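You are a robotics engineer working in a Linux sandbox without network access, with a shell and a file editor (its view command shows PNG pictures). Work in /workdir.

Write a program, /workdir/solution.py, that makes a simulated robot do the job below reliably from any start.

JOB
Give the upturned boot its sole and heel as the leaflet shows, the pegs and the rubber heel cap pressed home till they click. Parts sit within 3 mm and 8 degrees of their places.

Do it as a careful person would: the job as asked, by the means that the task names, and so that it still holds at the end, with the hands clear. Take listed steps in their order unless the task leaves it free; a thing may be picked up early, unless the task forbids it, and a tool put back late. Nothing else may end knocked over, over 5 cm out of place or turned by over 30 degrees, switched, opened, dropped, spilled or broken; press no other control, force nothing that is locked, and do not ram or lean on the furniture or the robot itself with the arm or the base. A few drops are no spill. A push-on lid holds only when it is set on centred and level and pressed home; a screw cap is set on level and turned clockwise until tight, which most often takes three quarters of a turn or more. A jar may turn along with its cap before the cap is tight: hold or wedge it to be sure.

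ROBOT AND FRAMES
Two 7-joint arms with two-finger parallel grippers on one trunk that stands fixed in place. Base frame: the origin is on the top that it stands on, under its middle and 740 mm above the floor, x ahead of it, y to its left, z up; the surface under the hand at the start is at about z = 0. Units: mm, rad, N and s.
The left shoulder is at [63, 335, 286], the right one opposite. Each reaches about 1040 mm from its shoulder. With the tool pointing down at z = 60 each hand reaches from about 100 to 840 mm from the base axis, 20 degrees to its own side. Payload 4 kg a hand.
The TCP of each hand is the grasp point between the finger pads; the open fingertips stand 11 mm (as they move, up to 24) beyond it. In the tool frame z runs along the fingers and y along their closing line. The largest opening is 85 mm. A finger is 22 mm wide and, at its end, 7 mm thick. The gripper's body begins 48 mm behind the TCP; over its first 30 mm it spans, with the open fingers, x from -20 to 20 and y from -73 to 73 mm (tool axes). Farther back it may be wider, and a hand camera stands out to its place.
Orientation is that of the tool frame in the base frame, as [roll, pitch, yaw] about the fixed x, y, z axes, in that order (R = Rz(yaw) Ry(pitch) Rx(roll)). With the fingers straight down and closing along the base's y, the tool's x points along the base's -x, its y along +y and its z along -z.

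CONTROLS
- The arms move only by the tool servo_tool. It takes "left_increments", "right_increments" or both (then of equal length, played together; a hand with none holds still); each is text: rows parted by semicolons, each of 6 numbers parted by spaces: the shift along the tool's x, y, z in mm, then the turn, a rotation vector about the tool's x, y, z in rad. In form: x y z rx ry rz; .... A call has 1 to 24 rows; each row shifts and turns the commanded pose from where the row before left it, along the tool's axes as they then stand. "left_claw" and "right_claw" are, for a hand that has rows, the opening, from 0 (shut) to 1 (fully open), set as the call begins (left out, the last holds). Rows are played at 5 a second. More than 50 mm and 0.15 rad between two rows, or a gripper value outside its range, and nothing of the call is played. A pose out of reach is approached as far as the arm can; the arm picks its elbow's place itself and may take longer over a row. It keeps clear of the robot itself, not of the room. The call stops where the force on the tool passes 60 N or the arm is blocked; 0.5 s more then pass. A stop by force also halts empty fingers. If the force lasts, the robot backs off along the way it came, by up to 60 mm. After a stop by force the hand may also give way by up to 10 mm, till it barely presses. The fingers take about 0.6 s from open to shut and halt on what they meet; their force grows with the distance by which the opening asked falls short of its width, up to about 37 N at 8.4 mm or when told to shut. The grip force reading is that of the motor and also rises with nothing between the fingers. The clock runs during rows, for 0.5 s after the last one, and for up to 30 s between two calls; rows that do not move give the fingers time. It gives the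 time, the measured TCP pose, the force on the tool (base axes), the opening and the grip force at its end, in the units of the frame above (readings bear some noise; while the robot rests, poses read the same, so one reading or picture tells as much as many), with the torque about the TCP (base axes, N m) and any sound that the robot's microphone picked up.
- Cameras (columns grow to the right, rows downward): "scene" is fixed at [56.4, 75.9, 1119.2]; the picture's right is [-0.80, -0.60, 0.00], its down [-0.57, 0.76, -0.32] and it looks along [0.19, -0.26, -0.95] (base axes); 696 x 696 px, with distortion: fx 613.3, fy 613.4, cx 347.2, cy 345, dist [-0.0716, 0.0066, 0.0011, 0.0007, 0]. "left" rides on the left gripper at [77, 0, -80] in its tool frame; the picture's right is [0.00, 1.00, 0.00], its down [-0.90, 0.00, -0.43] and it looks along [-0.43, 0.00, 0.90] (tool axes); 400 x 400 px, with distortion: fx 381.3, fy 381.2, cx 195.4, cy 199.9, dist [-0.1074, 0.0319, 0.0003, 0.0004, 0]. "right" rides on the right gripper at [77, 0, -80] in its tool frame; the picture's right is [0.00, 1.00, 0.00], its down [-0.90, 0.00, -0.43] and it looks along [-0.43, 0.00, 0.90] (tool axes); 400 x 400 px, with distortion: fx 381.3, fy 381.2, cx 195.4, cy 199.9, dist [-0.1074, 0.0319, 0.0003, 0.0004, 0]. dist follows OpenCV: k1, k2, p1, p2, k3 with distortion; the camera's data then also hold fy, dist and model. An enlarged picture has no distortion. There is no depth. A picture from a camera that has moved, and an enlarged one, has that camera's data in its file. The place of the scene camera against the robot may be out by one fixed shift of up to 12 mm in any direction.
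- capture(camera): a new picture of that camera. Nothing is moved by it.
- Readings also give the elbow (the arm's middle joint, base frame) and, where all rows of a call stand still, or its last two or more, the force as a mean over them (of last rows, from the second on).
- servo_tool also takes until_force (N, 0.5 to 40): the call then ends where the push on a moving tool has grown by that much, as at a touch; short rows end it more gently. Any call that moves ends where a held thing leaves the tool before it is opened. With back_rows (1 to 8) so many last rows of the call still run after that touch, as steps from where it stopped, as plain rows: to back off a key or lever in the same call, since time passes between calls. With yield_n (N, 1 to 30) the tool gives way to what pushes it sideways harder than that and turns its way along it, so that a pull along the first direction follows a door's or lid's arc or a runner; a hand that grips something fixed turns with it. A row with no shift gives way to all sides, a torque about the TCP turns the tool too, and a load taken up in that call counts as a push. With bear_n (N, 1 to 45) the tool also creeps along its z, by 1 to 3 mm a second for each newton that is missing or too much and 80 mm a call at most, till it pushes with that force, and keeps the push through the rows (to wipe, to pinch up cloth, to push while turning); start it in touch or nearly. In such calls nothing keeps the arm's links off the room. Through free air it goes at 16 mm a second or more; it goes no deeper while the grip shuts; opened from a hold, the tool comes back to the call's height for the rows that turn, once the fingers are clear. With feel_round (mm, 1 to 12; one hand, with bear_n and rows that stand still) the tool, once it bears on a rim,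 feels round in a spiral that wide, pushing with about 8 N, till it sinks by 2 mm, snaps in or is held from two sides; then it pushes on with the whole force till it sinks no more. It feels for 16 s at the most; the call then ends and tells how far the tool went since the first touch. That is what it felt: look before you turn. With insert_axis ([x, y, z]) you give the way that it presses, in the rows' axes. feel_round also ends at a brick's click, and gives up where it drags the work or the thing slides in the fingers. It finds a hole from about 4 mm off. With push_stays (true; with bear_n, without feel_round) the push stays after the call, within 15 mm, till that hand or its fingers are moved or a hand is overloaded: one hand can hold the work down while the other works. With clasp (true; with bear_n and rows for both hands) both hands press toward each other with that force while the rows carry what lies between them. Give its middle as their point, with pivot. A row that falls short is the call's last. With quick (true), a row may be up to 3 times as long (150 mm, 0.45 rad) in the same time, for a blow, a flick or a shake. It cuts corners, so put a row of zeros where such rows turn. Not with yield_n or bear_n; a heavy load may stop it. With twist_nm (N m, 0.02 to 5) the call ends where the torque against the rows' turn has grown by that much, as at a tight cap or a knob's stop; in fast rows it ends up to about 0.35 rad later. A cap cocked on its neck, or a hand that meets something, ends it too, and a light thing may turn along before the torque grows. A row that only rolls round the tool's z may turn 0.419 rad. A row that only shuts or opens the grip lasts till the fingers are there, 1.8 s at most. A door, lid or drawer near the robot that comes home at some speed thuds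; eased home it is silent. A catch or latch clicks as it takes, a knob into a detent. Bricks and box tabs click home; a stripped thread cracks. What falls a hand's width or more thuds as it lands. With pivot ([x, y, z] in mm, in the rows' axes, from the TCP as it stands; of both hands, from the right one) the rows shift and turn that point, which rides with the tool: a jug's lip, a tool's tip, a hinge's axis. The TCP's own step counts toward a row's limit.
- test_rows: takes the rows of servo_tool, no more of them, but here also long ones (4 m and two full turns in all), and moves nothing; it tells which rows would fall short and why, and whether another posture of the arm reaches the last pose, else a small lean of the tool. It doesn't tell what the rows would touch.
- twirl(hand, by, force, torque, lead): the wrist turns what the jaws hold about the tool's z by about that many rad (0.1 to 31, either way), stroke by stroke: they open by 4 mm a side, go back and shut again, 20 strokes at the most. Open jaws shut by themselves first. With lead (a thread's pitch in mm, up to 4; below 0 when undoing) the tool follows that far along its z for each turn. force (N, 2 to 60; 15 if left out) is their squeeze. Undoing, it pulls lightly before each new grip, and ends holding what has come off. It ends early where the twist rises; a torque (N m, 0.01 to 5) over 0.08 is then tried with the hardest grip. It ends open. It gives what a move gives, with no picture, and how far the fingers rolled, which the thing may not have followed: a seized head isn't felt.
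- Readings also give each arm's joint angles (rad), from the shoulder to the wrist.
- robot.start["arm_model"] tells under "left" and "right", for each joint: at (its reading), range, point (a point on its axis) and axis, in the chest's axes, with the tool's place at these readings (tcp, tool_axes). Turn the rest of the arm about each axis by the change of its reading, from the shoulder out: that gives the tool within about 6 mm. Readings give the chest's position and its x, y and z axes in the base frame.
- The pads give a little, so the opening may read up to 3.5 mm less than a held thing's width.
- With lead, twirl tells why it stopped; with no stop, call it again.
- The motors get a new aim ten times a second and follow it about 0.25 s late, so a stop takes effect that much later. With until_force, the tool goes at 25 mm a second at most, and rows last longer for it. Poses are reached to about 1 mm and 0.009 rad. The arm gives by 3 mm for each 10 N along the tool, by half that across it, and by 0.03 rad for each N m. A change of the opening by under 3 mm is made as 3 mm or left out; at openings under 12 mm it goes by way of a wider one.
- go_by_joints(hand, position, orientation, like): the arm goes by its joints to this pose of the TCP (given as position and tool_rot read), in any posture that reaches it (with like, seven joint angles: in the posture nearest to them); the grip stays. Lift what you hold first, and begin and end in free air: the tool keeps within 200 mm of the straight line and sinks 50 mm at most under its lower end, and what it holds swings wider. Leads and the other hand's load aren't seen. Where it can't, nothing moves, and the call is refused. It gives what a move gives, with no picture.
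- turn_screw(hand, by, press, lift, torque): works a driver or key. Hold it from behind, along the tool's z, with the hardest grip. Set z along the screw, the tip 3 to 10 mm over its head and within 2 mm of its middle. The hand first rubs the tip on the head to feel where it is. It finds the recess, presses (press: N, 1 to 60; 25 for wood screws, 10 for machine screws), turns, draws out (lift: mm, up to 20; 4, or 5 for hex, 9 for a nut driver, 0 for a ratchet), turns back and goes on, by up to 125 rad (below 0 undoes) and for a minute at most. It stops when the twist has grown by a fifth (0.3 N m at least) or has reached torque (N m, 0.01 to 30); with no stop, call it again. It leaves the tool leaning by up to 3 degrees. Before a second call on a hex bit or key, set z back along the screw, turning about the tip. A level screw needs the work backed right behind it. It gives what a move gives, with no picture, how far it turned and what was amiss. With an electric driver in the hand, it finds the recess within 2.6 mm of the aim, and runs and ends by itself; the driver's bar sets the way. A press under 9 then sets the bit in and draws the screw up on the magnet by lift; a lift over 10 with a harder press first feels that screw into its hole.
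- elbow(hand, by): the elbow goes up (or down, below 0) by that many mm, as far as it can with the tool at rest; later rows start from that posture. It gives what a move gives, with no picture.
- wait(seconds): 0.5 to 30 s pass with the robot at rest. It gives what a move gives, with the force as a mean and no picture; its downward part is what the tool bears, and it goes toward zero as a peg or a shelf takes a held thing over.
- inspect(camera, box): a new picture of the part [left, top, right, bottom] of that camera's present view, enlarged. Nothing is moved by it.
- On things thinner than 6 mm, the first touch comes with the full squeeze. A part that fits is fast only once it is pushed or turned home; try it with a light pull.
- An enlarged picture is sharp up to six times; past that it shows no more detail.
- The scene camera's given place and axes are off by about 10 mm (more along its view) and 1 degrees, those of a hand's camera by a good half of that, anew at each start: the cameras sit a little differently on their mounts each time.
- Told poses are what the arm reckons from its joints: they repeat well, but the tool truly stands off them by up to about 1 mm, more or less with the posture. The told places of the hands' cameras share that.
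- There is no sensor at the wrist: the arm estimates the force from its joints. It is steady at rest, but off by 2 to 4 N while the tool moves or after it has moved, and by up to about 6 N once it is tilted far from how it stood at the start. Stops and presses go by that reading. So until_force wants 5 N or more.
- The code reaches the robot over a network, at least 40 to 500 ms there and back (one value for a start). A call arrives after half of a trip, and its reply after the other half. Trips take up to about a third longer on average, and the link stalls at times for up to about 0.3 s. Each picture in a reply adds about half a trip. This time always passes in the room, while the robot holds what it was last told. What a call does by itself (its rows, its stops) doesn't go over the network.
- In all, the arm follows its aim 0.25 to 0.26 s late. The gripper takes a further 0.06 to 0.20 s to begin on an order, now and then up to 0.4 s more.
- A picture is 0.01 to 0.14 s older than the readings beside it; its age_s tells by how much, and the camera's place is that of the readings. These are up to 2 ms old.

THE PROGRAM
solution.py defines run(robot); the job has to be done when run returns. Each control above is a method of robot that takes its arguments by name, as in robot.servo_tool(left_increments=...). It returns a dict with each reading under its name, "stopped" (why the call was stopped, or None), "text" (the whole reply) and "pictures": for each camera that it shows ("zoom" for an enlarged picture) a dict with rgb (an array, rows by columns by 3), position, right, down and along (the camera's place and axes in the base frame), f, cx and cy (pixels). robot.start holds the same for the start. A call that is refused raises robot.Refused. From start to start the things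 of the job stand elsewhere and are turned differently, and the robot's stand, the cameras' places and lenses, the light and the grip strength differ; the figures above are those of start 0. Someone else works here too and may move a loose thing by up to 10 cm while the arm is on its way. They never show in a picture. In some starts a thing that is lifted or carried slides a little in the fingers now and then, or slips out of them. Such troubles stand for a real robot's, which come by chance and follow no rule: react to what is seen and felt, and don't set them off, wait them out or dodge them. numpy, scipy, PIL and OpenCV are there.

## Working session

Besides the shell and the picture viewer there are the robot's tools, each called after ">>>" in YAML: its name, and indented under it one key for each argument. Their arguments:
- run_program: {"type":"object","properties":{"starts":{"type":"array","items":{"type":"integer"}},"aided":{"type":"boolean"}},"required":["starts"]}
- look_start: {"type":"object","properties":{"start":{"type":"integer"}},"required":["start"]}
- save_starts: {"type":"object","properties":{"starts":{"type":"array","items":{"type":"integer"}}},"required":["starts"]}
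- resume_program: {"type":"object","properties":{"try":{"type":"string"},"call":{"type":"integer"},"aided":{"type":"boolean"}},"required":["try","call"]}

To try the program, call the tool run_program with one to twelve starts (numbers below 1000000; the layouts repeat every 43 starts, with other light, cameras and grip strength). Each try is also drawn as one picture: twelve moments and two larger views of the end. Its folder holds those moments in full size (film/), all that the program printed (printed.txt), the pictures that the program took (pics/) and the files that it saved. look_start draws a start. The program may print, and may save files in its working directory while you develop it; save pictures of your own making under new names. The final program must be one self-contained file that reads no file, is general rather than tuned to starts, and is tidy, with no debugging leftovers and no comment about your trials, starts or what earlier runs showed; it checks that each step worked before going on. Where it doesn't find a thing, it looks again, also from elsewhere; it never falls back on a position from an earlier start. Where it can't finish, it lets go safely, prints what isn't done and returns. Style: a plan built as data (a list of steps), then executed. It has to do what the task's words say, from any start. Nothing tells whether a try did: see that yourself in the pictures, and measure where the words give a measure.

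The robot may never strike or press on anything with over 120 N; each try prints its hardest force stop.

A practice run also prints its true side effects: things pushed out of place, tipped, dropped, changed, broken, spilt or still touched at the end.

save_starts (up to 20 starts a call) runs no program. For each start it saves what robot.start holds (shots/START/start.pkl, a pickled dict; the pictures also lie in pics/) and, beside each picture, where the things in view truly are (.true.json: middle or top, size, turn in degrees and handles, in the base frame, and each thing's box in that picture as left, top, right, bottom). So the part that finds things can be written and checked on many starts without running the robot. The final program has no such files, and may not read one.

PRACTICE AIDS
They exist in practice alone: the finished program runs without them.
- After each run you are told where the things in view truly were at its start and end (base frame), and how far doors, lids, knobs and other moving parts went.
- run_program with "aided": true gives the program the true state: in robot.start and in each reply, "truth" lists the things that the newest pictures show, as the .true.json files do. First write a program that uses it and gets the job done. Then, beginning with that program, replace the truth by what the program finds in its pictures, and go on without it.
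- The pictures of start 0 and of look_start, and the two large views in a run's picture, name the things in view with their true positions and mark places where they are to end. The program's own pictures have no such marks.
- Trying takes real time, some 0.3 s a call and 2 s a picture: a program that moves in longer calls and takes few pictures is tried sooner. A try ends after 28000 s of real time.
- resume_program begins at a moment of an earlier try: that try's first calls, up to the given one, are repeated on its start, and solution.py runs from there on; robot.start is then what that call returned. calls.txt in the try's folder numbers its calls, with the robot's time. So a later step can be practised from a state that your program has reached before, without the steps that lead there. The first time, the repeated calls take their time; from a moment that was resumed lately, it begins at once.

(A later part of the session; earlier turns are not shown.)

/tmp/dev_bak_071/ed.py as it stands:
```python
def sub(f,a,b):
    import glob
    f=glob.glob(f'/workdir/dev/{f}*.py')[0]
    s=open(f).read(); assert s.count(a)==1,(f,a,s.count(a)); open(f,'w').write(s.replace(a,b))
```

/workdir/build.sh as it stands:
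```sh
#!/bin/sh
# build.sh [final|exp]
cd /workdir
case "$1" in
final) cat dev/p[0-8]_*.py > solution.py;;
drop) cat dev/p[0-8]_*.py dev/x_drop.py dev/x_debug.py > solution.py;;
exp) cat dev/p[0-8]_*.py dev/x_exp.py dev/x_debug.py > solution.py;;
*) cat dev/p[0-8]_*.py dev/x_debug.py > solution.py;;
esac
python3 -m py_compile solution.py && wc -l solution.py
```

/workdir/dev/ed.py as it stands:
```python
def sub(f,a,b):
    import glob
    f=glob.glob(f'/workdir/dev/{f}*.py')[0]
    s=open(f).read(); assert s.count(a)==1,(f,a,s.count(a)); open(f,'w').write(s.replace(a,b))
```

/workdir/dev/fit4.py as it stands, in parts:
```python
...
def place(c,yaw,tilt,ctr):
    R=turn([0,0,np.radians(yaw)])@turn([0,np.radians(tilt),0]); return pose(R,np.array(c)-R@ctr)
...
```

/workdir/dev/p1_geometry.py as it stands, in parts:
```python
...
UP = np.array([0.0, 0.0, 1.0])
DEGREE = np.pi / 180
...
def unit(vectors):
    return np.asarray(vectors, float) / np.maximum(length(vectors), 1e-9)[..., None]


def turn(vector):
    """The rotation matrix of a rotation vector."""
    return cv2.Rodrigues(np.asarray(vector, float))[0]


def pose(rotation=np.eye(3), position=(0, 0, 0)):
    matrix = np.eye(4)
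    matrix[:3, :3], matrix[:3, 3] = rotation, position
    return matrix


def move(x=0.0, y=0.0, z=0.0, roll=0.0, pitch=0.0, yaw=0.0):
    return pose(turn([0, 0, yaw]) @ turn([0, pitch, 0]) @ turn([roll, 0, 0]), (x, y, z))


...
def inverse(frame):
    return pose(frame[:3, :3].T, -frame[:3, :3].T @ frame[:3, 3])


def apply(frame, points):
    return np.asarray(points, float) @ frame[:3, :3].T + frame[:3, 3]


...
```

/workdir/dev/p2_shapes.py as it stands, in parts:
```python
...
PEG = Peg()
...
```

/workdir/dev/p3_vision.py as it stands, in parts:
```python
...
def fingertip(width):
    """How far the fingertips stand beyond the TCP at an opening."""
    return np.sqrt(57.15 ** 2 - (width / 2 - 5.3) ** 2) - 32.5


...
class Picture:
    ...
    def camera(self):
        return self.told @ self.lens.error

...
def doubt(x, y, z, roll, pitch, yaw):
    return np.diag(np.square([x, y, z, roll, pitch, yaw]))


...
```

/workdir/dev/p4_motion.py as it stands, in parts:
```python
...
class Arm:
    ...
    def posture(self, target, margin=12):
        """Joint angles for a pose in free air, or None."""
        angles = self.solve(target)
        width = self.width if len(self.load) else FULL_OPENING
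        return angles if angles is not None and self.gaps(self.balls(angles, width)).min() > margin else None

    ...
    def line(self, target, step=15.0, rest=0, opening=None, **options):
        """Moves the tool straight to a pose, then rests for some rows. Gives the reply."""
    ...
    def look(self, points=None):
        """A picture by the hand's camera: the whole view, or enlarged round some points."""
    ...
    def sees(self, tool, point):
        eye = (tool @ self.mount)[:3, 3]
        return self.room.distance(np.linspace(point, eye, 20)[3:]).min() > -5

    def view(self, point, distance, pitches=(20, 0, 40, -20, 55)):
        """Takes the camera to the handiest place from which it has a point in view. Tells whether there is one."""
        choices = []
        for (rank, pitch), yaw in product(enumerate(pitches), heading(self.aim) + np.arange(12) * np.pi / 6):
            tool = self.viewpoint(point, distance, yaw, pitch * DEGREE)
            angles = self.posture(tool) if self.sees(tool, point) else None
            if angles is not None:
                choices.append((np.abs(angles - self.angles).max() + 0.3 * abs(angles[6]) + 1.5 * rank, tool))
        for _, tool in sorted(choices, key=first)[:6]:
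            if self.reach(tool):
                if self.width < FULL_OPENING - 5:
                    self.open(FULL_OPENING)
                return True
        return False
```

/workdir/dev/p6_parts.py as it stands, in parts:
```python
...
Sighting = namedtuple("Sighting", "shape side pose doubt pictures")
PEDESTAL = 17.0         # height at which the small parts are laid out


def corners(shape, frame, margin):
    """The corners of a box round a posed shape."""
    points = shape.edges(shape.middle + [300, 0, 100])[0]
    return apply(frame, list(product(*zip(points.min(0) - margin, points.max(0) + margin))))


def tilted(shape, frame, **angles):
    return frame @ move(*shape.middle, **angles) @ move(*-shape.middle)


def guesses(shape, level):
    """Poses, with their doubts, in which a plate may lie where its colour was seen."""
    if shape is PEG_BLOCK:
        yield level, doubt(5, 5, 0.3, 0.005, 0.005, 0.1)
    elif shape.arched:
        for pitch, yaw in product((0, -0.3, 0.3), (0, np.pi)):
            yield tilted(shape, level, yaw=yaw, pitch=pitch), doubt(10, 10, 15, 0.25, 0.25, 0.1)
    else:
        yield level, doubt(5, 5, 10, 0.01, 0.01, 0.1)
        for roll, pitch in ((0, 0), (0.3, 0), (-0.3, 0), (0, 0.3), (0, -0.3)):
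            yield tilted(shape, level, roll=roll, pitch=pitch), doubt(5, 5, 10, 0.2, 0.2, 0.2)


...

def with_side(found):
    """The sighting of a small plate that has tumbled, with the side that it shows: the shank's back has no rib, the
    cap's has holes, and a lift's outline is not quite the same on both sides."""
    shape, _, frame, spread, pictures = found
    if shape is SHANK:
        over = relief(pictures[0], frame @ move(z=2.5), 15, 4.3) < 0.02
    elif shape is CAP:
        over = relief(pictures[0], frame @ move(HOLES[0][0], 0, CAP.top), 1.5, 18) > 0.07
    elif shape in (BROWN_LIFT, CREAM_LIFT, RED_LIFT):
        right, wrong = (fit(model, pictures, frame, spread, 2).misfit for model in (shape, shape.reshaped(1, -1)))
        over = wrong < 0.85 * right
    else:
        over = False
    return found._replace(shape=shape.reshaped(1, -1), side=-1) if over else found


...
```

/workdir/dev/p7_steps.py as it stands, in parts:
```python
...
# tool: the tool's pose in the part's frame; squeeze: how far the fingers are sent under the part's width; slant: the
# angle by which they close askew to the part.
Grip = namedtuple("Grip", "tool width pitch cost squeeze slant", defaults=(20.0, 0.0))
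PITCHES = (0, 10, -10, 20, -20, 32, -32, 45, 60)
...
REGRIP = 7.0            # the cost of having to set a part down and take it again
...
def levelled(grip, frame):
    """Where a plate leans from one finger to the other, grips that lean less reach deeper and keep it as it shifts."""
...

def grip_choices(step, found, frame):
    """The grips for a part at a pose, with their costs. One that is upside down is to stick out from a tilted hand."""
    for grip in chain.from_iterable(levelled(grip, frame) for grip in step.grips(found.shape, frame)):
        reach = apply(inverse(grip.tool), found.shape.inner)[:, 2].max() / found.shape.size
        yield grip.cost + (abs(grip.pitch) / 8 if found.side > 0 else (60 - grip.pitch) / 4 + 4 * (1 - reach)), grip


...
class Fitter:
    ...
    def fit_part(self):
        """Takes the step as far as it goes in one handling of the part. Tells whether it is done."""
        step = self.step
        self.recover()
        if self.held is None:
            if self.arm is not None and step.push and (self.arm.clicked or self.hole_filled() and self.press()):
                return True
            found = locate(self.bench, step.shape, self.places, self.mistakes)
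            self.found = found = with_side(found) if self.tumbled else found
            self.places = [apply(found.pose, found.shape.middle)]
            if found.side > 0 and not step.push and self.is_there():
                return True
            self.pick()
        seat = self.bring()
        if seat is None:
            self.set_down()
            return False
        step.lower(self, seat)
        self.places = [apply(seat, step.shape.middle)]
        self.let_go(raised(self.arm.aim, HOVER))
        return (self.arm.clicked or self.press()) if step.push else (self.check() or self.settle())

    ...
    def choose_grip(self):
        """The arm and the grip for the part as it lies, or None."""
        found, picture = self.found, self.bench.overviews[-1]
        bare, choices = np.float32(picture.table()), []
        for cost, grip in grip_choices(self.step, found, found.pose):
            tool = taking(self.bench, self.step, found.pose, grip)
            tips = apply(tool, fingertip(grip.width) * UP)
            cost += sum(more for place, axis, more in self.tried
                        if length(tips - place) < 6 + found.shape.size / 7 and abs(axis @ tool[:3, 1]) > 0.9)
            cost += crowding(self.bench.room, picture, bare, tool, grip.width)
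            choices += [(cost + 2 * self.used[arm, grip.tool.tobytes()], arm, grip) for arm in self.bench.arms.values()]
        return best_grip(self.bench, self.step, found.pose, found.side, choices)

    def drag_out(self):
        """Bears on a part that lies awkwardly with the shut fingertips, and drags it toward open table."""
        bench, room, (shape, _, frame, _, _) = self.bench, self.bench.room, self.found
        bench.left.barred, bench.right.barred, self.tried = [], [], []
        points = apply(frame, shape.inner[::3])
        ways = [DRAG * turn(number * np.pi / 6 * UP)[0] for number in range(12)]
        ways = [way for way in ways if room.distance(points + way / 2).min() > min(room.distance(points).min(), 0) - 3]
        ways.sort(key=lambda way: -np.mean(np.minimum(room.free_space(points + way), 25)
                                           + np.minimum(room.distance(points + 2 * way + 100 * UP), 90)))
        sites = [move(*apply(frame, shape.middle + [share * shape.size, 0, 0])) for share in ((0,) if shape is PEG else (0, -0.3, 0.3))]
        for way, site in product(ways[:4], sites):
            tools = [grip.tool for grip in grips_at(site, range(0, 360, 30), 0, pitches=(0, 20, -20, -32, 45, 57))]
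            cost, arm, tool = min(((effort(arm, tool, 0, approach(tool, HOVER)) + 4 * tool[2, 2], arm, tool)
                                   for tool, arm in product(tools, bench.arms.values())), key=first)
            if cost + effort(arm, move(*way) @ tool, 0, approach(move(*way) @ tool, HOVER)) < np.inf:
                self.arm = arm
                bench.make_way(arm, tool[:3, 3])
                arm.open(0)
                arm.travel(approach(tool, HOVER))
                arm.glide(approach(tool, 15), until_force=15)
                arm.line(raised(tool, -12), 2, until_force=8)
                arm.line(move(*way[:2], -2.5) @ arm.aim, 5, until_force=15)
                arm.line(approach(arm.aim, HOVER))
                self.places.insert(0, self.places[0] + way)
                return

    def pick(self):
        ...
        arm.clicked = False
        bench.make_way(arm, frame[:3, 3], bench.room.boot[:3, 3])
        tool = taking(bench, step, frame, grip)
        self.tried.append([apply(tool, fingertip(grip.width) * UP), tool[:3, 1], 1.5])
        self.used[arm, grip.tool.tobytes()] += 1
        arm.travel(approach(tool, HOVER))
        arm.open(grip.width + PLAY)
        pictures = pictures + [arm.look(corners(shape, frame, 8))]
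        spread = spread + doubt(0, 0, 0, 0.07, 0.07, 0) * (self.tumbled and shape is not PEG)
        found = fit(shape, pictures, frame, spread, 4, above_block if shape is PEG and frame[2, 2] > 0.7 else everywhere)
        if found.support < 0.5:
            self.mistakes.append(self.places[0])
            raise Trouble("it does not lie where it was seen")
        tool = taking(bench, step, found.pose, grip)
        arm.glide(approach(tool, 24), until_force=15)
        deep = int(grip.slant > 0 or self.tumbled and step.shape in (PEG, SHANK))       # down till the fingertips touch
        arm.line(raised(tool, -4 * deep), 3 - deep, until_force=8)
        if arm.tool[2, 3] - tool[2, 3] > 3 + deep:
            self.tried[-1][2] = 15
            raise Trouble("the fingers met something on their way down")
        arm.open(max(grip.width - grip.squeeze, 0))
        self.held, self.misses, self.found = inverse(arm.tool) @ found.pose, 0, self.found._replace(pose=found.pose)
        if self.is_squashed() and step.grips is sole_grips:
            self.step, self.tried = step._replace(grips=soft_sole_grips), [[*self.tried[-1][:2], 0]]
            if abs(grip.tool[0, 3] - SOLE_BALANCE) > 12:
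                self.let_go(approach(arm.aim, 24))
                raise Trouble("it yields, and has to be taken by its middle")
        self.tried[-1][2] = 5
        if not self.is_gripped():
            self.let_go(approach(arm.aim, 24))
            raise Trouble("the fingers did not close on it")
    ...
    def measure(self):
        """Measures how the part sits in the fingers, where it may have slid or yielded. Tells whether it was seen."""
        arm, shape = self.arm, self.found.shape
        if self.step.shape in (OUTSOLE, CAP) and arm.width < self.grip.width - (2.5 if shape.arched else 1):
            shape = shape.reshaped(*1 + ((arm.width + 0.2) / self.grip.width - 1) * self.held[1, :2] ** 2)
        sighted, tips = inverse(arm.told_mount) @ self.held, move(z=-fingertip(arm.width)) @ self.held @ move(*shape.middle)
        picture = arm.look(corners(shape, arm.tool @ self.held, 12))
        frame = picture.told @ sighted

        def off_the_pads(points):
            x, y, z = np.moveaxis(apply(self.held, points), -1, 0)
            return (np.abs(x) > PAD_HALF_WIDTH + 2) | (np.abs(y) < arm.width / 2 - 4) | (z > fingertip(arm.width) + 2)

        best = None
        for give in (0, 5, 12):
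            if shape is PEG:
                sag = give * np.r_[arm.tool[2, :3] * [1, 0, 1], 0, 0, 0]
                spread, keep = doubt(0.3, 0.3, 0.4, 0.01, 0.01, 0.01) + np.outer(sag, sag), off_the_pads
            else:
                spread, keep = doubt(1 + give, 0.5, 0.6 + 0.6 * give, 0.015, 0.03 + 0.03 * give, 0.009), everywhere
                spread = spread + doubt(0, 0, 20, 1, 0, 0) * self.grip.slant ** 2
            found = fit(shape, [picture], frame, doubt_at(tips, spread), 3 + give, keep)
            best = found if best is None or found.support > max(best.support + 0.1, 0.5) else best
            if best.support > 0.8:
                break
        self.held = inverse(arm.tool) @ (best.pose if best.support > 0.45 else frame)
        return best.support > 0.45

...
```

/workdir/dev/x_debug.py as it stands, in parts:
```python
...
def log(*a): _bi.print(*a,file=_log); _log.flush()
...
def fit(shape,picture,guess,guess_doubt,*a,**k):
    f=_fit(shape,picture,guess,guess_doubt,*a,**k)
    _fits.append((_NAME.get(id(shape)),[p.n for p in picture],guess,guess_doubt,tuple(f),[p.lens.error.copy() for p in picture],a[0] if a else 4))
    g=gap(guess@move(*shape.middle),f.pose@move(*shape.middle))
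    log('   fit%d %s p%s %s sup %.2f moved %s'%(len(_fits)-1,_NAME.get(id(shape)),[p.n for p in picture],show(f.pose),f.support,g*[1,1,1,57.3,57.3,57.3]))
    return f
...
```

```bash
cd /workdir/dev && cat > /tmp/e1.py <<'EOF'
from ed import *
sub('p6','''def with_side(found):''','''def second_look(arm, found):
    """A small part that has tumbled may lie at any height and slope, which takes a view from another side to tell."""
    shape, _, frame, spread, pictures = found
    middle = apply(frame, shape.middle)
    ray = unit(middle - pictures[0].camera[:3, 3])
    if shape.arched or not arm.view(middle, 190, unlike=ray):
        return found
    pictures, spread = pictures + [arm.look(corners(shape, frame, 22))], spread + doubt(0, 0, 0, 0.2, 0.2, 0)
    support = 0.6
    for (roll, pitch), depth in product(TILTS, (0, 8, -8)):
        both = fit(shape, pictures, move(*depth * ray) @ tilted(shape, frame, roll=roll, pitch=pitch), spread, 4)
        if both.support > support:
            found, support = found._replace(pose=both.pose, doubt=spread, pictures=pictures), both.support + 0.04
        if support > 0.97:
            break
    return found


def with_side(found):''')
sub('p6','''        for roll, pitch in ((0, 0), (0.3, 0), (-0.3, 0), (0, 0.3), (0, -0.3)):''','''        for roll, pitch in TILTS:''')
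sub('p6','''PEDESTAL = 17.0         # height at which the small parts are laid out
''','''PEDESTAL = 17.0         # height at which the small parts are laid out
TILTS = [(0, 0), (0, 0.3), (0, -0.3), (0.3, 0), (-0.3, 0)]
''')
sub('p4','''    def view(self, point, distance, pitches=(20, 0, 40, -20, 55)):
        """Takes the camera to the handiest place from which it has a point in view. Tells whether there is one."""
''','''    def view(self, point, distance, pitches=(20, 0, 40, -20, 55), unlike=UP):
        """Takes the camera to the handiest place from which it has a point in view, and not along a given line of
        sight. Tells whether there is one."""
''')
sub('p4','''            angles = self.posture(tool) if self.sees(tool, point) else None
''','''            new = (tool @ self.mount)[:3, 2] @ unlike < np.cos(28 * DEGREE)
            angles = self.posture(tool) if new and self.sees(tool, point) else None
''')
sub('p7','''            self.found = found = with_side(found) if self.tumbled else found
''','''            if self.tumbled and found.pictures:
                found = with_side(second_look(self.bench.active, found))
            self.found = found
''')
sub('p7','''        spread = spread + doubt(0, 0, 0, 0.07, 0.07, 0) * (self.tumbled and shape is not PEG)
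''','')
# skewed grips
sub('p7','''# angle by which they close askew to the part.
Grip = namedtuple("Grip", "tool width pitch cost squeeze slant", defaults=(20.0, 0.0))''','''# angle by which one is deeper than the other; skew: the angle by which they have to turn the part as they close.
Grip = namedtuple("Grip", "tool width pitch cost squeeze slant skew", defaults=(20.0, 0.0, 0.0))''')
sub('p7','''def grip_choices(step, found, frame):
    """The grips for a part at a pose, with their costs. One that is upside down is to stick out from a tilted hand."""
    for grip in chain.from_iterable(levelled(grip, frame) for grip in step.grips(found.shape, frame)):
''','''def skewed(grip, frame, skew):
    """A grip turned a little about the vertical, which may get the hand into a tight place."""
    tip = move(*apply(grip.tool, fingertip(grip.width) * UP))
    tool = tip @ pose(turn(skew * frame[2, :3])) @ inverse(tip) @ grip.tool
    return grip._replace(tool=tool, skew=skew, cost=grip.cost + REGRIP * bool(skew))


def grip_choices(step, found, frame, skews=(0,)):
    """The grips for a part at a pose, with their costs. One that is upside down is to stick out from a tilted hand."""
    grips = chain.from_iterable(levelled(grip, frame) for grip in step.grips(found.shape, frame))
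    for grip in (skewed(grip, frame, skew * DEGREE) for grip, skew in product(grips, skews)):
''')
sub('p7','for cost, grip in grip_choices(self.step, found, found.pose):','for cost, grip in grip_choices(self.step, found, found.pose, (0, 10, -10)):')
sub('p7','''        self.held, self.misses, self.found = inverse(arm.tool) @ found.pose, 0, self.found._replace(pose=found.pose)
''','''        self.held = inverse(arm.tool) @ found.pose @ grip.tool @ inverse(skewed(grip, found.pose, -grip.skew).tool)
        self.misses, self.found = 0, self.found._replace(pose=found.pose)
''')
sub('p7','''                spread = spread + doubt(0, 0, 20, 1, 0, 0) * self.grip.slant ** 2
''','''                spread += doubt(0, 0, 20, 1, 0, 0) * self.grip.slant ** 2 + doubt(10, 0, 0, 0, 0, 0.4) * self.grip.skew ** 2
''')
sub('p7','arm.line(move(*way[:2], -2.5) @ arm.aim, 5, until_force=15)','arm.line(move(*way[:2], -4) @ arm.aim, 5, until_force=18)')
EOF
PYTHONPATH=.:$PYTHONPATH python3 /tmp/e1.py; cd ..; cat dev/p1*.py | sed -n 1,101p | grep -n "def " ; ./build.sh exp
```

```text
24:def first(choice):
28:def length(vectors):
32:def unit(vectors):
36:def turn(vector):
41:def pose(rotation=np.eye(3), position=(0, 0, 0)):
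47:def move(x=0.0, y=0.0, z=0.0, roll=0.0, pitch=0.0, yaw=0.0):
51:def nudge(step):
56:def inverse(frame):
60:def apply(frame, points):
64:def gap(start, end):
70:def raised(frame, height):
74:def backed(tool, distance):
78:def heading(frame):
82:def roll_pitch_yaw(frame):
87:def downward(yaw=0.0, pitch=0.0):
92:def box_distance(points, low, high):
98:def rod_distance(points, start, end):
2061 solution.py
```

>>> resume_program:
  try: "075_start136"
  call: 117

```text
start 136: the program ran to its end; ended at 635 s after 148 calls; force stops 0; side effects: none; picture: runs/081_start136/film.png
truly, at the start (base frame, mm): leather midsole middle [187.0, 153.0, 9.0], turned -152.0 degrees; rubber outsole middle [-169.0, 74.0, 11.0], turned -152.0 degrees; brown heel lift middle [460.0, -108.0, 19.0], turned -42.0 degrees; cream heel lift middle [333.0, 4.0, 19.0], turned -42.0 degrees; red heel lift middle [397.0, -52.0, 19.0], turned -42.0 degrees; steel shank middle [268.0, -71.0, 19.0], turned -42.0 degrees; cork filler middle [332.0, -127.0, 19.0], turned -42.0 degrees; beech peg middle [72.0, -124.0, 21.0], turned -33.0 degrees; beech peg middle [106.0, -145.0, 21.0], turned -33.0 degrees; beech peg middle [139.0, -167.0, 21.0], turned -33.0 degrees; rubber heel cap middle [395.0, -184.0, 21.0], turned -42.0 degrees; leaflet middle [354.0, 272.0, 133.0], turned -45.0 degrees; heel board middle [362.0, -94.0, 9.0], turned -42.0 degrees; peg block middle [106.0, -145.0, 8.0], turned -33.0 degrees
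truly, at the end (base frame, mm): leather midsole middle [227.0, 89.0, 10.0], turned -153.0 degrees; brown heel lift middle [460.0, -108.0, 19.0], turned -42.0 degrees; cream heel lift middle [333.0, 4.0, 19.0], turned -42.0 degrees; red heel lift middle [397.0, -52.0, 19.0], turned -42.0 degrees; steel shank middle [112.0, 54.0, 145.0], turned -45.0 degrees; cork filler middle [332.0, -127.0, 19.0], turned -42.0 degrees; beech peg middle [71.0, 77.0, 152.0], turned -135.0 degrees; beech peg middle [88.0, 94.0, 152.0], turned 54.0 degrees; beech peg middle [65.0, 101.0, 152.0], turned -30.0 degrees; rubber heel cap middle [395.0, -184.0, 21.0], turned -42.0 degrees; peg block middle [107.0, -145.0, 8.0], turned -32.0 degrees; sole board middle [-122.0, 215.0, 14.0], turned -34.0 degrees; leaflet middle [354.0, 272.0, 133.0], turned -45.0 degrees; heel board middle [362.0, -94.0, 9.0], turned -42.0 degrees
shank: the left arm stop: LEFT; the commanded pose is now the me @322 | steel shank: drag_out @400x2 | shank: no hand could take it where it lay @428x2 | shank: the fingers met something on their way down @452x3 | shank: the fingers did not close on it @583
```

>>> resume_program:
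  try: "075_start130"
  call: 185

```text
start 130: the program ran to its end; ended at 530 s after 84 calls; force stops 0; side effects: none; picture: runs/082_start130/film.png
truly, at the start (base frame, mm): leather midsole middle [169.0, 267.0, 5.0], turned 91.0 degrees; rubber outsole middle [159.0, 77.0, 12.0], turned -169.0 degrees; brown heel lift middle [436.0, -297.0, 19.0], turned -91.0 degrees; cream heel lift middle [438.0, -128.0, 19.0], turned -91.0 degrees; red heel lift middle [437.0, -213.0, 19.0], turned -91.0 degrees; steel shank middle [338.0, -128.0, 19.0], turned -91.0 degrees; cork filler middle [337.0, -213.0, 19.0], turned -91.0 degrees; beech peg middle [202.0, -35.0, 21.0], turned -76.0 degrees; beech peg middle [221.0, -113.0, 21.0], turned -76.0 degrees; rubber heel cap middle [336.0, -297.0, 21.0], turned -91.0 degrees; leaflet middle [559.0, 231.0, 133.0], turned -88.0 degrees; heel board middle [382.0, -213.0, 9.0], turned -91.0 degrees; peg block middle [212.0, -74.0, 8.0], turned -76.0 degrees
truly, at the end (base frame, mm): leather midsole middle [268.0, 96.0, 150.0], turned -90.0 degrees; rubber outsole middle [268.0, 97.0, 154.0], turned -90.0 degrees; brown heel lift middle [436.0, -297.0, 19.0], turned -91.0 degrees; cream heel lift middle [438.0, -128.0, 19.0], turned -91.0 degrees; red heel lift middle [437.0, -213.0, 19.0], turned -91.0 degrees; beech peg middle [256.0, 154.0, 152.0], turned -104.0 degrees; beech peg middle [278.0, 154.0, 152.0], turned -45.0 degrees; beech peg middle [267.0, 176.0, 152.0], turned -45.0 degrees; rubber heel cap middle [336.0, -297.0, 21.0], turned -91.0 degrees; peg block middle [211.0, -74.0, 8.0], turned -76.0 degrees; leaflet middle [559.0, 231.0, 133.0], turned -88.0 degrees;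 sole board middle [327.0, 367.0, 14.0], turned -90.0 degrees; heel board middle [382.0, -213.0, 9.0], turned -91.0 degrees
rubber outsole: it yields, and has to be taken by its middle @401x2
```

```bash
cd /workdir && cat > dev/sl.sh <<'EOF'
#!/bin/sh
# short log: sl.sh RUN from to
cut -c1-200 /workdir/runs/$1/log.txt | sed -E "s/ +/ /g; s/err \[[^]]*\]//; s/\{'until_force': ([0-9]+).0\}/u\1/; s/\{'opening': ([0-9.]+)\}/o\1/; s/stopped in row [0-9]+ \([a-z ]+\): the/STOP/" | grep -vE " o85| route " | awk '/ fit/{n++; if(n>3){last=$0; next}} !/ fit/{if(n>3)print "  ..." last; n=0} {print}' | cut -c1-125 | sed -n "${2:-1},${3:-80}p"
EOF
chmod +x dev/sl.sh; dev/sl.sh 081_start136 1 150
```

```text
STEP steel shank call 8
 l reach t287 #10 [173.1 -43.3 116.4]  w0.0/32 F[-1. -0. -1.] 
 fit0 SHANK p[8] (176.92 -7.62 8.27 | 0.01 -0.17 87.07) sup 0.92 moved [-0.6 -0.38 -0.23 0.01 -0.17 3.07]
 fit1 SHANK p[9] (177.92 -9.77 13.82 | -1.22 -3.45 86.55) sup 0.89 moved [-2.16 -1.07 5.55 -1.25 -3.28 -0.55]
 l reach t296 #16 [224.5 -18.1 102.4]  w84.7/0 F[ 1. -1. 1.] 
 fit2 SHANK p[9, 10] (177.27 -8.47 11.66 | 11.63 -7.97 85.45) sup 0.45 moved [ 1. 0.45 -2.26 12.74 -4.61 -0.68]
 fit3 SHANK p[9, 10] (176.31 -4.29 6.30 | 7.76 -12.15 84.63) sup 1.00 moved [ 0.13 0.51 -1.38 8.71 -8.8 -1.41]
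 grip left (-17.00 -2.93 25.97 | 177.43 30.84 -171.65) pitch -32 cost 10.0 side 1 cpu 0.7
 l reach t301 #18 [188.3 -57.5 68. ]  w84.7/0 F[-1. -0. -1.] 
 l line t303 #19 [188.3 -57.5 68. ]  w20.6/0 F[0. 0. 0.] o21.0 
 fit4 SHANK p[9, 10, 11] (176.36 -4.34 6.46 | 7.82 -12.23 84.62) sup 0.91 moved [-0.02 -0.03 0.17 0.06 -0.08 -0. ]
 l line t305 #21 [184.8 -43.2 49.2]  w20.6/0 F[ 1. 1. -1.] u15 
 l line t310 #22 [180.7 -26.8 23.6]  w20.6/0 F[ 1. -0. 1.] u8 STOP force on the tool changed by as much as w
 l line t312 #23 [181.2 -28.8 26.7]  w11.9/42 F[ 0. -1. 1.] o0.0 
 l line t313 #24 [181.2 -28.8 36.7]  w11.9/42 F[-0. 2. -2.] 
 l line t315 #25 [196.2 -54.8 49.7]  w11.9/42 F[-1. -0. -0.] u15 
 l line t316 #26 [196.2 -54.8 71.7]  w11.9/42 F[ 1. -0. -1.] 
 fit5 SHANK p[12] (191.06 -29.91 51.00 | 8.13 -14.15 94.39) sup 0.83 moved [ 0.3 -1.17 0.24 0.25 -1.89 0.07]
 l reach t323 #29 [122.4 43. 198.4]  w0.0/33 F[0. 1. 1.] stopped (left hand): the held thing left the tool; the commanded pos
>>> shank: the left arm was stopped on its way: stopped (left hand): the held thing left the tool; the commanded pose is now 
 l reach t329 #31 [277.2 144.7 134.7]  w0.0/34 F[-0. -0. 2.] 
 l reach t335 #34 [126.7 60.6 279.4]  w84.7/0 F[ 0. -0. 1.] 
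 fit6 SHANK p[14] (100.49 16.81 159.45 | -0.01 0.00 130.99) sup 0.74 moved [-0.17 -0.64 5.87 -0.01 0. -1.01]
 fit7 SHANK p[14] (100.24 16.95 161.31 | -3.99 -0.52 135.03) sup 0.83 moved [ 0.08 -0.45 7.72 -3.97 -0.62 3.01]
 fit8 SHANK p[14] (100.41 17.13 159.31 | -6.34 7.46 131.66) sup 0.80 moved [-1.39 -0.64 5.54 -6.26 -9.7 -0.87]
  ... fit11 SHANK p[14] (100.70 17.41 160.15 | -15.44 1.57 132.11) sup 0.91 moved [ 0.17 -2.69 5.98 1.74 1.48 0.55]
 l reach t341 #36 [279.2 -58.6 142.6]  w84.7/0 F[ 0. -0. 1.] 
 l reach t351 #39 [203.2 -22.9 141.3]  w84.7/0 F[-1. -0. 0.] 
 l reach t358 #43 [116.5 -76.7 125.3]  w84.7/0 F[0. 1. 2.] 
 l reach t361 #45 [ 63.1 -97. 125.4]  w84.7/0 F[0. 0. 0.] 
 r reach t371 #49 [422.6 -44.5 275.3]  w85.0/0 F[3. 2. 2.] 
 l reach t383 #54 [166.8 401.5 280.1]  w84.7/0 F[-1. -2. 1.] 
 l reach t390 #57 [255.4 211.7 141.3]  w84.7/0 F[0. 0. 0.] 
 fit12 SHANK p[21] (229.87 209.07 -8.92 | -0.02 -0.10 16.95) sup 0.46 moved [ -4.7 5.89 -25.92 -0.03 -0.1 -7.05]
 fit13 SHANK p[21] (234.59 207.36 7.79 | -38.03 -6.01 15.25) sup 0.92 moved [ -1.05 3.34 -9.54 -38.38 -2.87 -10.42]
 fit14 SHANK p[22] (232.21 208.97 1.58 | -31.10 -1.08 16.67) sup 1.00 moved [-2.43 5.21 -3.38 7.01 3.25 3.96]
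 l reach t400 #60 [249.7 197.8 100.9]  w84.7/0 F[ 1. -0. 1.] 
 fit15 SHANK p[22, 23] (232.44 209.15 1.60 | -31.32 -0.63 16.85) sup 1.00 moved [-0.29 1.25 -1.08 -0.21 0.29 0.39]
>>> steel shank: drag_out
 l reach t414 #62 [389.2 140. 660. ]  w84.7/0 F[1. 0. 1.] 
 r line t416 #63 [422.6 -44.5 275.3]  w0.0/34 F[2. 2. 2.] o0.0 
 r reach t420 #64 [232.2 209.9 72.3]  w0.0/34 F[1. 1. 0.] 
 r line t422 #65 [232.2 209.9 42.3]  w0.0/34 F[2. 0. 0.] u15 
 r line t424 #66 [232.2 209.9 15.3]  w0.0/32 F[ 1. -1. 2.] u8 STOP force on the tool changed by as mu
 r line t427 #67 [254.7 170.9 27.1]  w0.0/34 F[1. 2. 5.] u18 
 r line t429 #68 [254.7 170.9 72.1]  w0.0/34 F[1. 0. 1.] 
>>> shank: no hand could take it where it lay
 r reach t431 #69 [257.6 149. 125.6]  w0.0/33 F[2. 1. 1.] 
 fit16 SHANK p[24] (247.26 189.44 -1.94 | 0.00 -0.01 13.36) sup 1.00 moved [-0.45 0. -3.32 0. -0.01 1.36]
 fit17 SHANK p[25] (247.25 189.53 -1.41 | 0.01 0.07 13.31) sup 1.00 moved [ 0.01 0.09 0.52 0.01 0.08 -0.05]
 r reach t441 #73 [282.8 165.6 90.6]  w84.7/0 F[1. 1. 1.] 
 fit18 SHANK p[25, 26] (247.20 189.83 -0.22 | 1.57 0.08 13.33) sup 1.00 moved [-0.03 0.28 -0.75 1.56 0.01 0.01]
 grip right (0.05 0.00 25.18 | 180.00 -10.00 0.00) pitch 10 cost 0.0 side 1 cpu 0.2
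 r reach t444 #75 [240.2 186.2 70.6]  w84.7/0 F[ 1. -0. 1.] 
 r line t446 #76 [240.2 186.2 70.6]  w21.3/0 F[ 2. -0. 1.] o21.0 
 fit19 SHANK p[25, 26, 27] (247.16 189.68 -0.84 | 1.60 0.06 13.33) sup 1.00 moved [-0.07 -0.16 -0.61 0.03 -0.02 0.01]
 r line t449 #78 [243.5 187.4 50. ]  w21.3/0 F[2. 0. 1.] u15 
 r line t452 #79 [247.4 189. 22.3]  w21.3/0 F[2. 0. 2.] u8 STOP force on the tool changed by as much as was
>>> shank: the fingers met something on their way down
 r line t454 #80 [246.3 188.5 65.3]  w21.3/0 F[3. 2. 0.] u15 
 r reach t456 #81 [233.1 172.8 124.3]  w21.3/0 F[ 2. -1. 0.] 
 fit20 SHANK p[28] (247.69 188.99 -1.56 | 0.00 -0.02 13.38) sup 1.00 moved [-0.55 -0.09 -1.33 0. -0.02 1.38]
 fit21 SHANK p[29] (247.67 189.11 -1.08 | 0.06 -0.07 13.30) sup 1.00 moved [ 0. 0.12 0.48 0.05 -0.06 -0.08]
 r reach t466 #85 [247.4 178.8 99.9]  w85.0/0 F[ 2. 1. -1.] 
 fit22 SHANK p[29, 30] (247.81 189.81 0.23 | 2.92 -0.30 13.26) sup 1.00 moved [ 0.19 0.49 -0.31 2.86 -0.23 -0.04]
 grip right (-13.95 0.00 25.18 | 180.00 -10.00 0.00) pitch 10 cost 3.0 side 1 cpu 0.3
 r reach t471 #87 [227.1 181.3 70.7]  w85.0/0 F[ 1. 1. -0.] 
 r line t474 #88 [227.1 181.3 70.7]  w20.6/0 F[1. 1. 0.] o21.0 
 fit23 SHANK p[29, 30, 31] (247.61 189.72 -0.37 | 2.52 -0.25 13.28) sup 1.00 moved [-0.22 -0.06 -0.59 -0.4 0.05 0.02]
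 r line t476 #90 [230.3 183.4 50. ]  w20.6/0 F[2. 0. 1.] u15 
 r line t479 #91 [234.2 185.4 22.4]  w20.6/0 F[0. 2. 3.] u8 STOP force on the tool changed by as much as was
>>> shank: the fingers met something on their way down
 r line t482 #92 [233. 184.8 65.9]  w20.6/0 F[2. 0. 0.] u15 
 r reach t484 #93 [233.2 172.4 124.5]  w20.6/0 F[2. 2. 1.] 
 fit24 SHANK p[32] (247.64 189.23 -1.55 | 0.01 -0.01 13.33) sup 1.00 moved [-0.36 0.17 -1.78 0.01 -0.01 1.33]
 fit25 SHANK p[33] (247.65 189.36 -0.98 | 0.07 -0.07 13.29) sup 1.00 moved [ 0.04 0.12 0.57 0.06 -0.06 -0.04]
 r reach t493 #97 [246.9 179.3 99.8]  w85.0/0 F[ 0. -0. 0.] 
 fit26 SHANK p[33, 34] (247.99 189.81 -0.05 | 2.67 -0.32 13.25) sup 1.00 moved [ 0.32 0.22 -0.58 2.6 -0.26 -0.04]
 grip right (0.05 -0.00 25.18 | 180.00 10.00 180.00) pitch -10 cost 0.0 side 1 cpu 0.7
 r reach t508 #99 [240.8 184.8 70.7]  w85.0/0 F[ 2. 1. -1.] 
 r line t510 #100 [240.8 184.8 70.7]  w21.7/0 F[ 0. 0. -0.] o21.0 
 fit27 SHANK p[33, 34, 35] (248.00 189.67 0.00 | 1.70 -0.08 13.34) sup 1.00 moved [-0.02 -0.11 0.06 -0.97 0.25 0.08]
 r line t512 #102 [244.3 187.3 50. ]  w21.7/0 F[ 1. -0. 1.] u15 
 r line t516 #103 [248.2 188.9 22.4]  w21.7/0 F[1. 0. 1.] u8 STOP force on the tool changed by as much as wa
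>>> shank: the fingers met something on their way down
 r line t518 #104 [247. 188.5 65.5]  w21.7/0 F[ 1. 1. -1.] u15 
 r reach t521 #105 [264.7 176. 124.5]  w21.7/0 F[ 1. 0. -1.] 
 fit28 SHANK p[36] (247.64 189.42 -1.77 | 0.01 0.00 13.37) sup 1.00 moved [ 0.29 0.22 -1.72 0.01 0. 1.37]
 fit29 SHANK p[37] (247.48 189.51 -1.36 | 0.06 -0.02 13.37) sup 1.00 moved [-0.13 0.13 0.41 0.05 -0.02 0.01]
 r reach t532 #109 [257.8 189.4 100. ]  w85.0/0 F[ 1. -2. 0.] 
 fit30 SHANK p[37, 38] (247.08 189.57 -0.94 | 0.67 -1.23 13.43) sup 1.00 moved [-0.32 -0.01 -1.45 0.61 -1.21 0.06]
>>> steel shank: drag_out
 r line t536 #111 [257.8 189.4 100. ]  w0.0/34 F[ 1. -0. 0.] o0.0 
 r reach t542 #112 [247.1 189.5 70. ]  w0.0/34 F[ 2. 1. -0.] 
 r line t544 #113 [247.1 189.5 40. ]  w0.0/34 F[ 2. 1. -0.] u15 
 r line t547 #114 [247.1 189.5 13. ]  w0.0/34 F[2. 0. 2.] u8 STOP force on the tool changed by as much
 r line t550 #115 [269.6 150.6 24.2]  w0.0/34 F[2. 3. 8.] u18 
 r line t551 #116 [269.6 150.6 69.2]  w0.0/34 F[ 2. 1. -1.] 
>>> shank: no hand could take it where it lay
 r line t553 #117 [269.6 150.6 104.2]  w0.0/34 F[-0. 1. -1.] u15 
 r reach t556 #118 [272.5 128.2 123.3]  w0.0/34 F[ 2. 1. -0.] 
 fit31 SHANK p[39] (246.97 189.91 -1.60 | -0.00 -0.01 13.22) sup 1.00 moved [-0.39 0.01 -0.66 -0. -0.01 1.22]
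 fit32 SHANK p[40] (246.96 189.86 -1.07 | 0.01 0.10 13.29) sup 1.00 moved [-0.02 -0.05 0.53 0.01 0.11 0.08]
 r reach t562 #122 [250.1 199.5 99.9]  w84.7/0 F[ 1. -1. -1.] 
 fit33 SHANK p[40, 41] (247.69 189.37 -0.21 | 0.21 -0.09 13.27) sup 1.00 moved [ 0.47 -0.47 -0.75 0.2 -0.19 -0.03]
 grip right (-0.00 -0.00 23.65 | 180.00 0.00 180.00) pitch 0 cost 0.0 side 1 cpu 0.1
 r reach t569 #124 [247.6 189.1 69.7]  w84.7/0 F[ 2. -1. 0.] 
 r line t571 #125 [247.6 189.1 69.7]  w21.3/0 F[ 2. -0. 0.] o21.0 
 fit34 SHANK p[40, 41, 42] (247.95 189.79 0.44 | 0.67 0.01 13.33) sup 1.00 moved [0.35 0.34 0.66 0.46 0.09 0.06]
 r line t574 #127 [248.1 189.2 48.7]  w21.3/0 F[ 2. -0. -0.] u15 
 r line t577 #128 [248. 189.5 20.7]  w21.3/0 F[-0. 0. 1.] u8 STOP force on the tool changed by as much as
 r line t580 #129 [248. 189.5 24.5]  w0.0/32 F[ 0. -1. 5.] o0.0 
 r line t582 #130 [248. 189.5 24.5]  w20.6/0 F[ 1. -1. -0.] o21.0 
 r line t583 #131 [248.1 189.2 48.5]  w20.6/0 F[ 0. -0. -2.] 
>>> shank: the fingers did not close on it
 r line t585 #132 [248.1 189.2 83.5]  w20.6/0 F[2. 1. 0.] u15 
 r reach t587 #133 [269.1 186.1 123.9]  w20.6/0 F[-0. 0. -1.] 
 fit35 SHANK p[43] (248.82 186.29 -1.95 | 0.01 -0.01 13.20) sup 1.00 moved [ 0.11 -0.11 -1.74 0.01 -0.01 1.2 ]
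 fit36 SHANK p[44] (248.75 186.36 -1.34 | 0.08 -0.10 13.19) sup 1.00 moved [-0.06 0.08 0.61 0.07 -0.09 -0.01]
 r reach t599 #137 [258.2 191.4 100.1]  w84.7/0 F[ 1. -1. 1.] 
 fit37 SHANK p[44, 45] (248.26 186.34 -0.55 | 0.82 -0.22 13.18) sup 1.00 moved [-0.33 -0.02 -1.09 0.74 -0.12 -0. ]
 grip right (-14.05 -0.00 25.18 | 180.00 -10.00 180.00) pitch 10 cost 3.0 side 1 cpu 0.1
 r reach t608 #139 [242.1 183.9 70.6]  w84.7/0 F[ 1. -1. -1.] 
 r line t610 #140 [242.1 183.9 70.6]  w21.7/0 F[ 1. -1. -1.] o21.0 
 fit38 SHANK p[44, 45, 46] (249.06 186.61 -0.14 | 2.05 -0.08 13.17) sup 1.00 moved [ 0.84 0.05 0.4 1.23 0.14 -0.02]
 r line t613 #142 [239.8 182.6 50. ]  w21.7/0 F[0. 0. 2.] u15 
 r line t616 #143 [235.5 182.5 22.4]  w21.7/1 F[ 1. -2. 8.] u8 
 r line t618 #144 [235.5 182.5 22.4]  w8.4/42 F[ 1. -2. 6.] o0.0 
 r line t620 #145 [235.5 182.5 67.4]  w8.4/42 F[ 2. -0. -0.] 
 fit39 SHANK p[47] (248.50 186.30 41.04 | 1.77 0.33 13.20) sup 0.92 moved [ 0.7 0.04 0. -0.05 0.13 0.06]
 r reach t627 #148 [ 99.9 65.4 193.9]  w8.4/42 F[ 2. -0. -0.] 
 fit40 SHANK p[48] (113.86 52.70 169.79 | -0.08 -9.20 -44.78) sup 0.50 moved [ 0.25 0.79 -0.24 -0.08 0.7 0.35]
 fit41 SHANK p[48] (113.11 52.34 169.98 | 0.06 -9.90 -45.14) sup 0.00 moved [0. 0. 0. 0. 0. 0.]
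 fit42 SHANK p[48] (113.11 52.34 169.98 | 0.06 -9.90 -45.14) sup 0.00 moved [0. 0. 0. 0. 0. 0.]
 r line t629 #150 [ 98.6 65. 177.9]  w8.4/41 F[ 2. -0. 0.] u8 
 r line t631 #151 [ 98.6 65. 171.6]  w8.4/42 F[ 2. -0. -0.] u8 
 r line t633 #152 [ 98.6 65. 171.6]  w20.6/0 F[1. 0. 1.] o21.0 
 r line t634 #153 [ 98.6 65. 216.6]  w20.6/0 F[ 2. 0. -1.] 
 fit43 SHANK p[49] (113.46 51.96 142.09 | -0.16 -10.45 -44.86) sup 1.00 moved [ 0.69 0.46 0.11 -0.11 -0.68 0.27]
```

```bash
cd /workdir && dev/sl.sh 082_start130 1 70
```

```text
STEP rubber outsole call 13
 l reach t380 #14 [427.2 428.4 660. ]  w85.1/0 F[2. 1. 0.] 
 r reach t382 #15 [160. 58.2 208.4]  w85.1/0 F[ 1. -1. -0.] 
 fit0 OUTSOLE p[13] (238.23 93.01 9.43 | -2.28 5.17 -168.81) sup 0.95 moved [ 0.1 -0.69 1.61 -2.24 5.18 -0.7 ]
 fit1 OUTSOLE p[14] (238.21 92.91 10.18 | -0.78 5.40 -168.81) sup 0.98 moved [ 0.02 -0.22 0.45 1.49 0.23 0.01]
 grip right (112.02 0.46 25.73 | 179.08 -0.22 170.05) pitch 0 cost 11.0 side 1 cpu 1.4
 l reach t387 #18 [328.8 598.7 660. ]  w85.1/0 F[ 2. -2. -0.] 
 r reach t391 #19 [122.4 69.3 70. ]  w85.1/0 F[ 1. -0. 1.] 
 r line t392 #20 [122.4 69.3 70. ]  w73.9/0 F[ 1. -0. 1.] o73.8 
 fit2 OUTSOLE p[14, 15] (237.88 93.05 11.07 | 1.02 5.60 -168.75) sup 0.97 moved [ 0.26 -0.48 0.64 1.79 0.2 0.06]
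 r line t394 #22 [123.6 71.2 49.6]  w73.9/0 F[ 1. -1. -0.] u15 
 r line t396 #23 [126.1 70.8 25.7]  w73.9/0 F[ 0. -1. 1.] u8 
 r line t398 #24 [126.1 70.8 25.7]  w44.8/5 F[ 1. -2. 1.] o44.8 STOP held thing left the tool; the commanded pose
 r line t400 #25 [125.8 71.1 27. ]  w74.5/0 F[ 0. -1. 1.] o73.8 
 r line t401 #26 [123.3 71.3 50.9]  w74.5/0 F[ 0. -0. 1.] 
>>> rubber outsole: it yields, and has to be taken by its middle
 r line t403 #27 [123.3 71.3 85.9]  w74.5/0 F[-1. 0. 1.] u15 
 l reach t406 #28 [427.2 428.4 660. ]  w85.1/0 F[ 0. -0. 0.] 
 r reach t409 #29 [152.8 56.6 210.2]  w74.5/0 F[-1. -1. -1.] 
 fit3 OUTSOLE p[16] (240.56 81.01 9.28 | -2.63 4.96 -175.04) sup 0.97 moved [-0.33 0.66 -0.32 -2.58 4.98 -0.92]
 fit4 OUTSOLE p[17] (240.42 80.94 10.03 | -0.76 5.32 -174.98) sup 0.97 moved [ 0.15 -0.25 0.28 1.86 0.36 0.06]
 grip right (67.48 -1.00 23.69 | 180.00 0.23 0.00) pitch -10 cost 1.1 side 1 cpu 0.6
 l reach t415 #33 [328.8 598.7 660. ]  w85.1/0 F[ 2. -2. 0.] 
 r reach t422 #34 [167. 74.6 72.2]  w85.1/0 F[-2. -1. 0.] 
 r line t424 #35 [167. 74.6 72.2]  w67.3/0 F[-2. -1. 0.] o67.4 
 fit5 OUTSOLE p[17, 18] (240.23 81.44 12.03 | 0.24 6.09 -174.92) sup 0.95 moved [ 0.11 -0.63 0.94 1. 0.77 0.07]
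 r line t426 #37 [168.2 76.2 52.3]  w67.3/0 F[-0. -0. 1.] u15 
 r line t428 #38 [170.8 76.4 28.4]  w67.3/0 F[-1. -1. 0.] u8 
 r line t430 #39 [170.8 76.4 28.4]  w40.1/5 F[ 0. -1. 2.] o38.4 
 r line t431 #40 [170.8 76.4 38.4]  w40.1/4 F[-1. 0. -2.] 
 r line t433 #41 [140.8 76.4 51.4]  w40.1/5 F[ 1. 0. -1.] u15 
 r line t434 #42 [140.8 76.4 73.4]  w40.1/5 F[-1. -0. 0.] 
 fit6 None p[19] (210.05 82.75 56.41 | 0.05 6.04 -174.38) sup 1.00 moved [-0.53 -0.67 -0.28 -0.18 -0.06 0.49]
 r reach t453 #47 [266.5 108. 213.8]  w40.1/5 F[ 1. -0. 2.] 
 fit7 None p[20] (266.33 175.77 189.37 | 0.06 0.00 -89.68) sup 0.99 moved [-0.19 0.08 -0.28 -0.13 0.14 0.01]
 r line t455 #49 [266.8 108.2 197.8]  w40.1/5 F[ 1. -1. -0.] u8 
 r line t456 #50 [266.8 108.2 194.6]  w40.1/5 F[ 2. -0. 0.] u8 
 r line t461 #52 [266.8 108.2 173.9]  w85.1/0 F[-0. 1. 0.] u8 
 r line t463 #53 [266.8 108.2 173.9]  w56.4/0 F[-0. 1. 1.] o56.4 
 r line t465 #54 [266.8 108.2 173.9]  w67.3/0 F[-0. 1. 0.] o67.4 
 r line t466 #55 [266.8 108.2 218.9]  w67.3/0 F[-2. 0. 0.] 
 fit8 OUTSOLE p[21] (267.01 175.53 145.54 | 0.56 -3.22 -89.83) sup 0.62 moved [-0.46 -0.24 3.14 0.56 -3.22 -0.04]
>>> rubber outsole: attempt returned False
 r reach t470 #57 [248. 103.7 354.8]  w67.3/0 F[-0. 0. -1.] 
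 fit9 OUTSOLE p[22] (268.34 173.78 170.43 | 3.43 8.31 -90.27) sup 0.92 moved [ 3.58 -0.81 12. 3.44 8.3 -0.52]
 fit10 OUTSOLE p[23] (268.21 174.06 169.64 | 0.86 7.64 -90.31) sup 0.91 moved [-0.3 0.34 0.06 -2.56 -0.66 -0.01]
 r reach t474 #61 [285.6 81.8 256.5]  w85.1/0 F[-2. 0. 0.] 
 fit11 OUTSOLE p[24] (266.63 175.33 146.15 | -0.86 -1.37 -89.29) sup 0.39 moved [ 0.19 0.4 1.18 -0.85 -1.37 0.48]
 grip right (14.00 0.02 19.64 | 180.00 0.00 180.00) pitch 0 cost 0.0 side 1 cpu 0.1
 r reach t481 #63 [267.1 151.6 231.8]  w85.1/0 F[-2. -1. 0.] 
 r line t483 #64 [267.1 151.6 231.8]  w59.3/0 F[-2. -0. 0.] o59.0 
 fit12 OUTSOLE p[23, 25] (268.40 173.73 170.71 | 0.94 8.22 -90.35) sup 0.91 moved [ 0.29 0.12 0.31 0.09 0.57 -0.05]
 r line t485 #66 [267.6 153.6 211.9]  w59.3/0 F[-2. -1. -0.] u15 
 r line t487 #67 [268. 157.1 188.2]  w59.3/0 F[ 0. -1. 0.] u8 
 r line t490 #68 [268. 157.1 188.2]  w29.3/20 F[-1. 0. 0.] o30.0 
 r line t491 #69 [268. 157.1 188.2]  w59.7/0 F[-1. 0. 0.] o59.0 
 r line t492 #70 [267.6 153.6 211.9]  w59.7/0 F[-2. 1. -2.] 
>>> rubber outsole: it yields, and has to be taken by its middle
 r reach t495 #71 [261.3 74.2 366.8]  w59.7/0 F[-1. -1. 0.] 
 fit13 OUTSOLE p[26] (268.85 173.43 169.96 | 1.23 8.11 -91.06) sup 0.86 moved [ 1.33 -1.2 -0.33 1.31 8.1 -1.15]
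 fit14 OUTSOLE p[26] (273.84 17.28 171.40 | -24.01 5.57 91.15) sup 0.48 moved [ 2.75 2.17 3.36 -24.05 5.24 2.3 ]
 fit15 OUTSOLE p[26] (268.82 173.48 169.69 | 1.19 8.00 -91.05) sup 0.86 moved [ 1.09 -1.2 -0.8 1.08 25.17 -1.32]
  ... fit25 OUTSOLE p[27] (268.90 173.36 170.77 | 3.45 8.30 -91.01) sup 0.89 moved [-0. -0.31 0.57 2.21 0.19 0.04]
 r reach t500 #75 [282.8 113.7 256.3]  w85.1/0 F[ 0. -0. 1.] 
 fit26 OUTSOLE p[28] (267.04 175.53 146.34 | -0.13 -0.12 -89.90) sup 0.34 moved [ 0.27 -0.16 -0.34 -0.13 -0.12 -0.12]
 grip right (78.81 -0.53 23.38 | 180.00 9.77 180.00) pitch 0 cost 0.0 side 1 cpu 0.2
 r reach t503 #77 [262.9 93.3 227.4]  w85.1/0 F[-0. 0. -1.] 
 r line t505 #78 [262.9 93.3 227.4]  w70.5/0 F[-0. 0. -1.] o70.0 
 fit27 OUTSOLE p[27, 29] (268.42 173.46 170.60 | 0.77 8.34 -91.05) sup 0.89 moved [-0.06 -0.02 -0.25 -2.68 0.04 -0.04]
 r line t507 #80 [265.8 92.7 206.3]  w70.5/0 F[-1. 1. 1.] u15 
```

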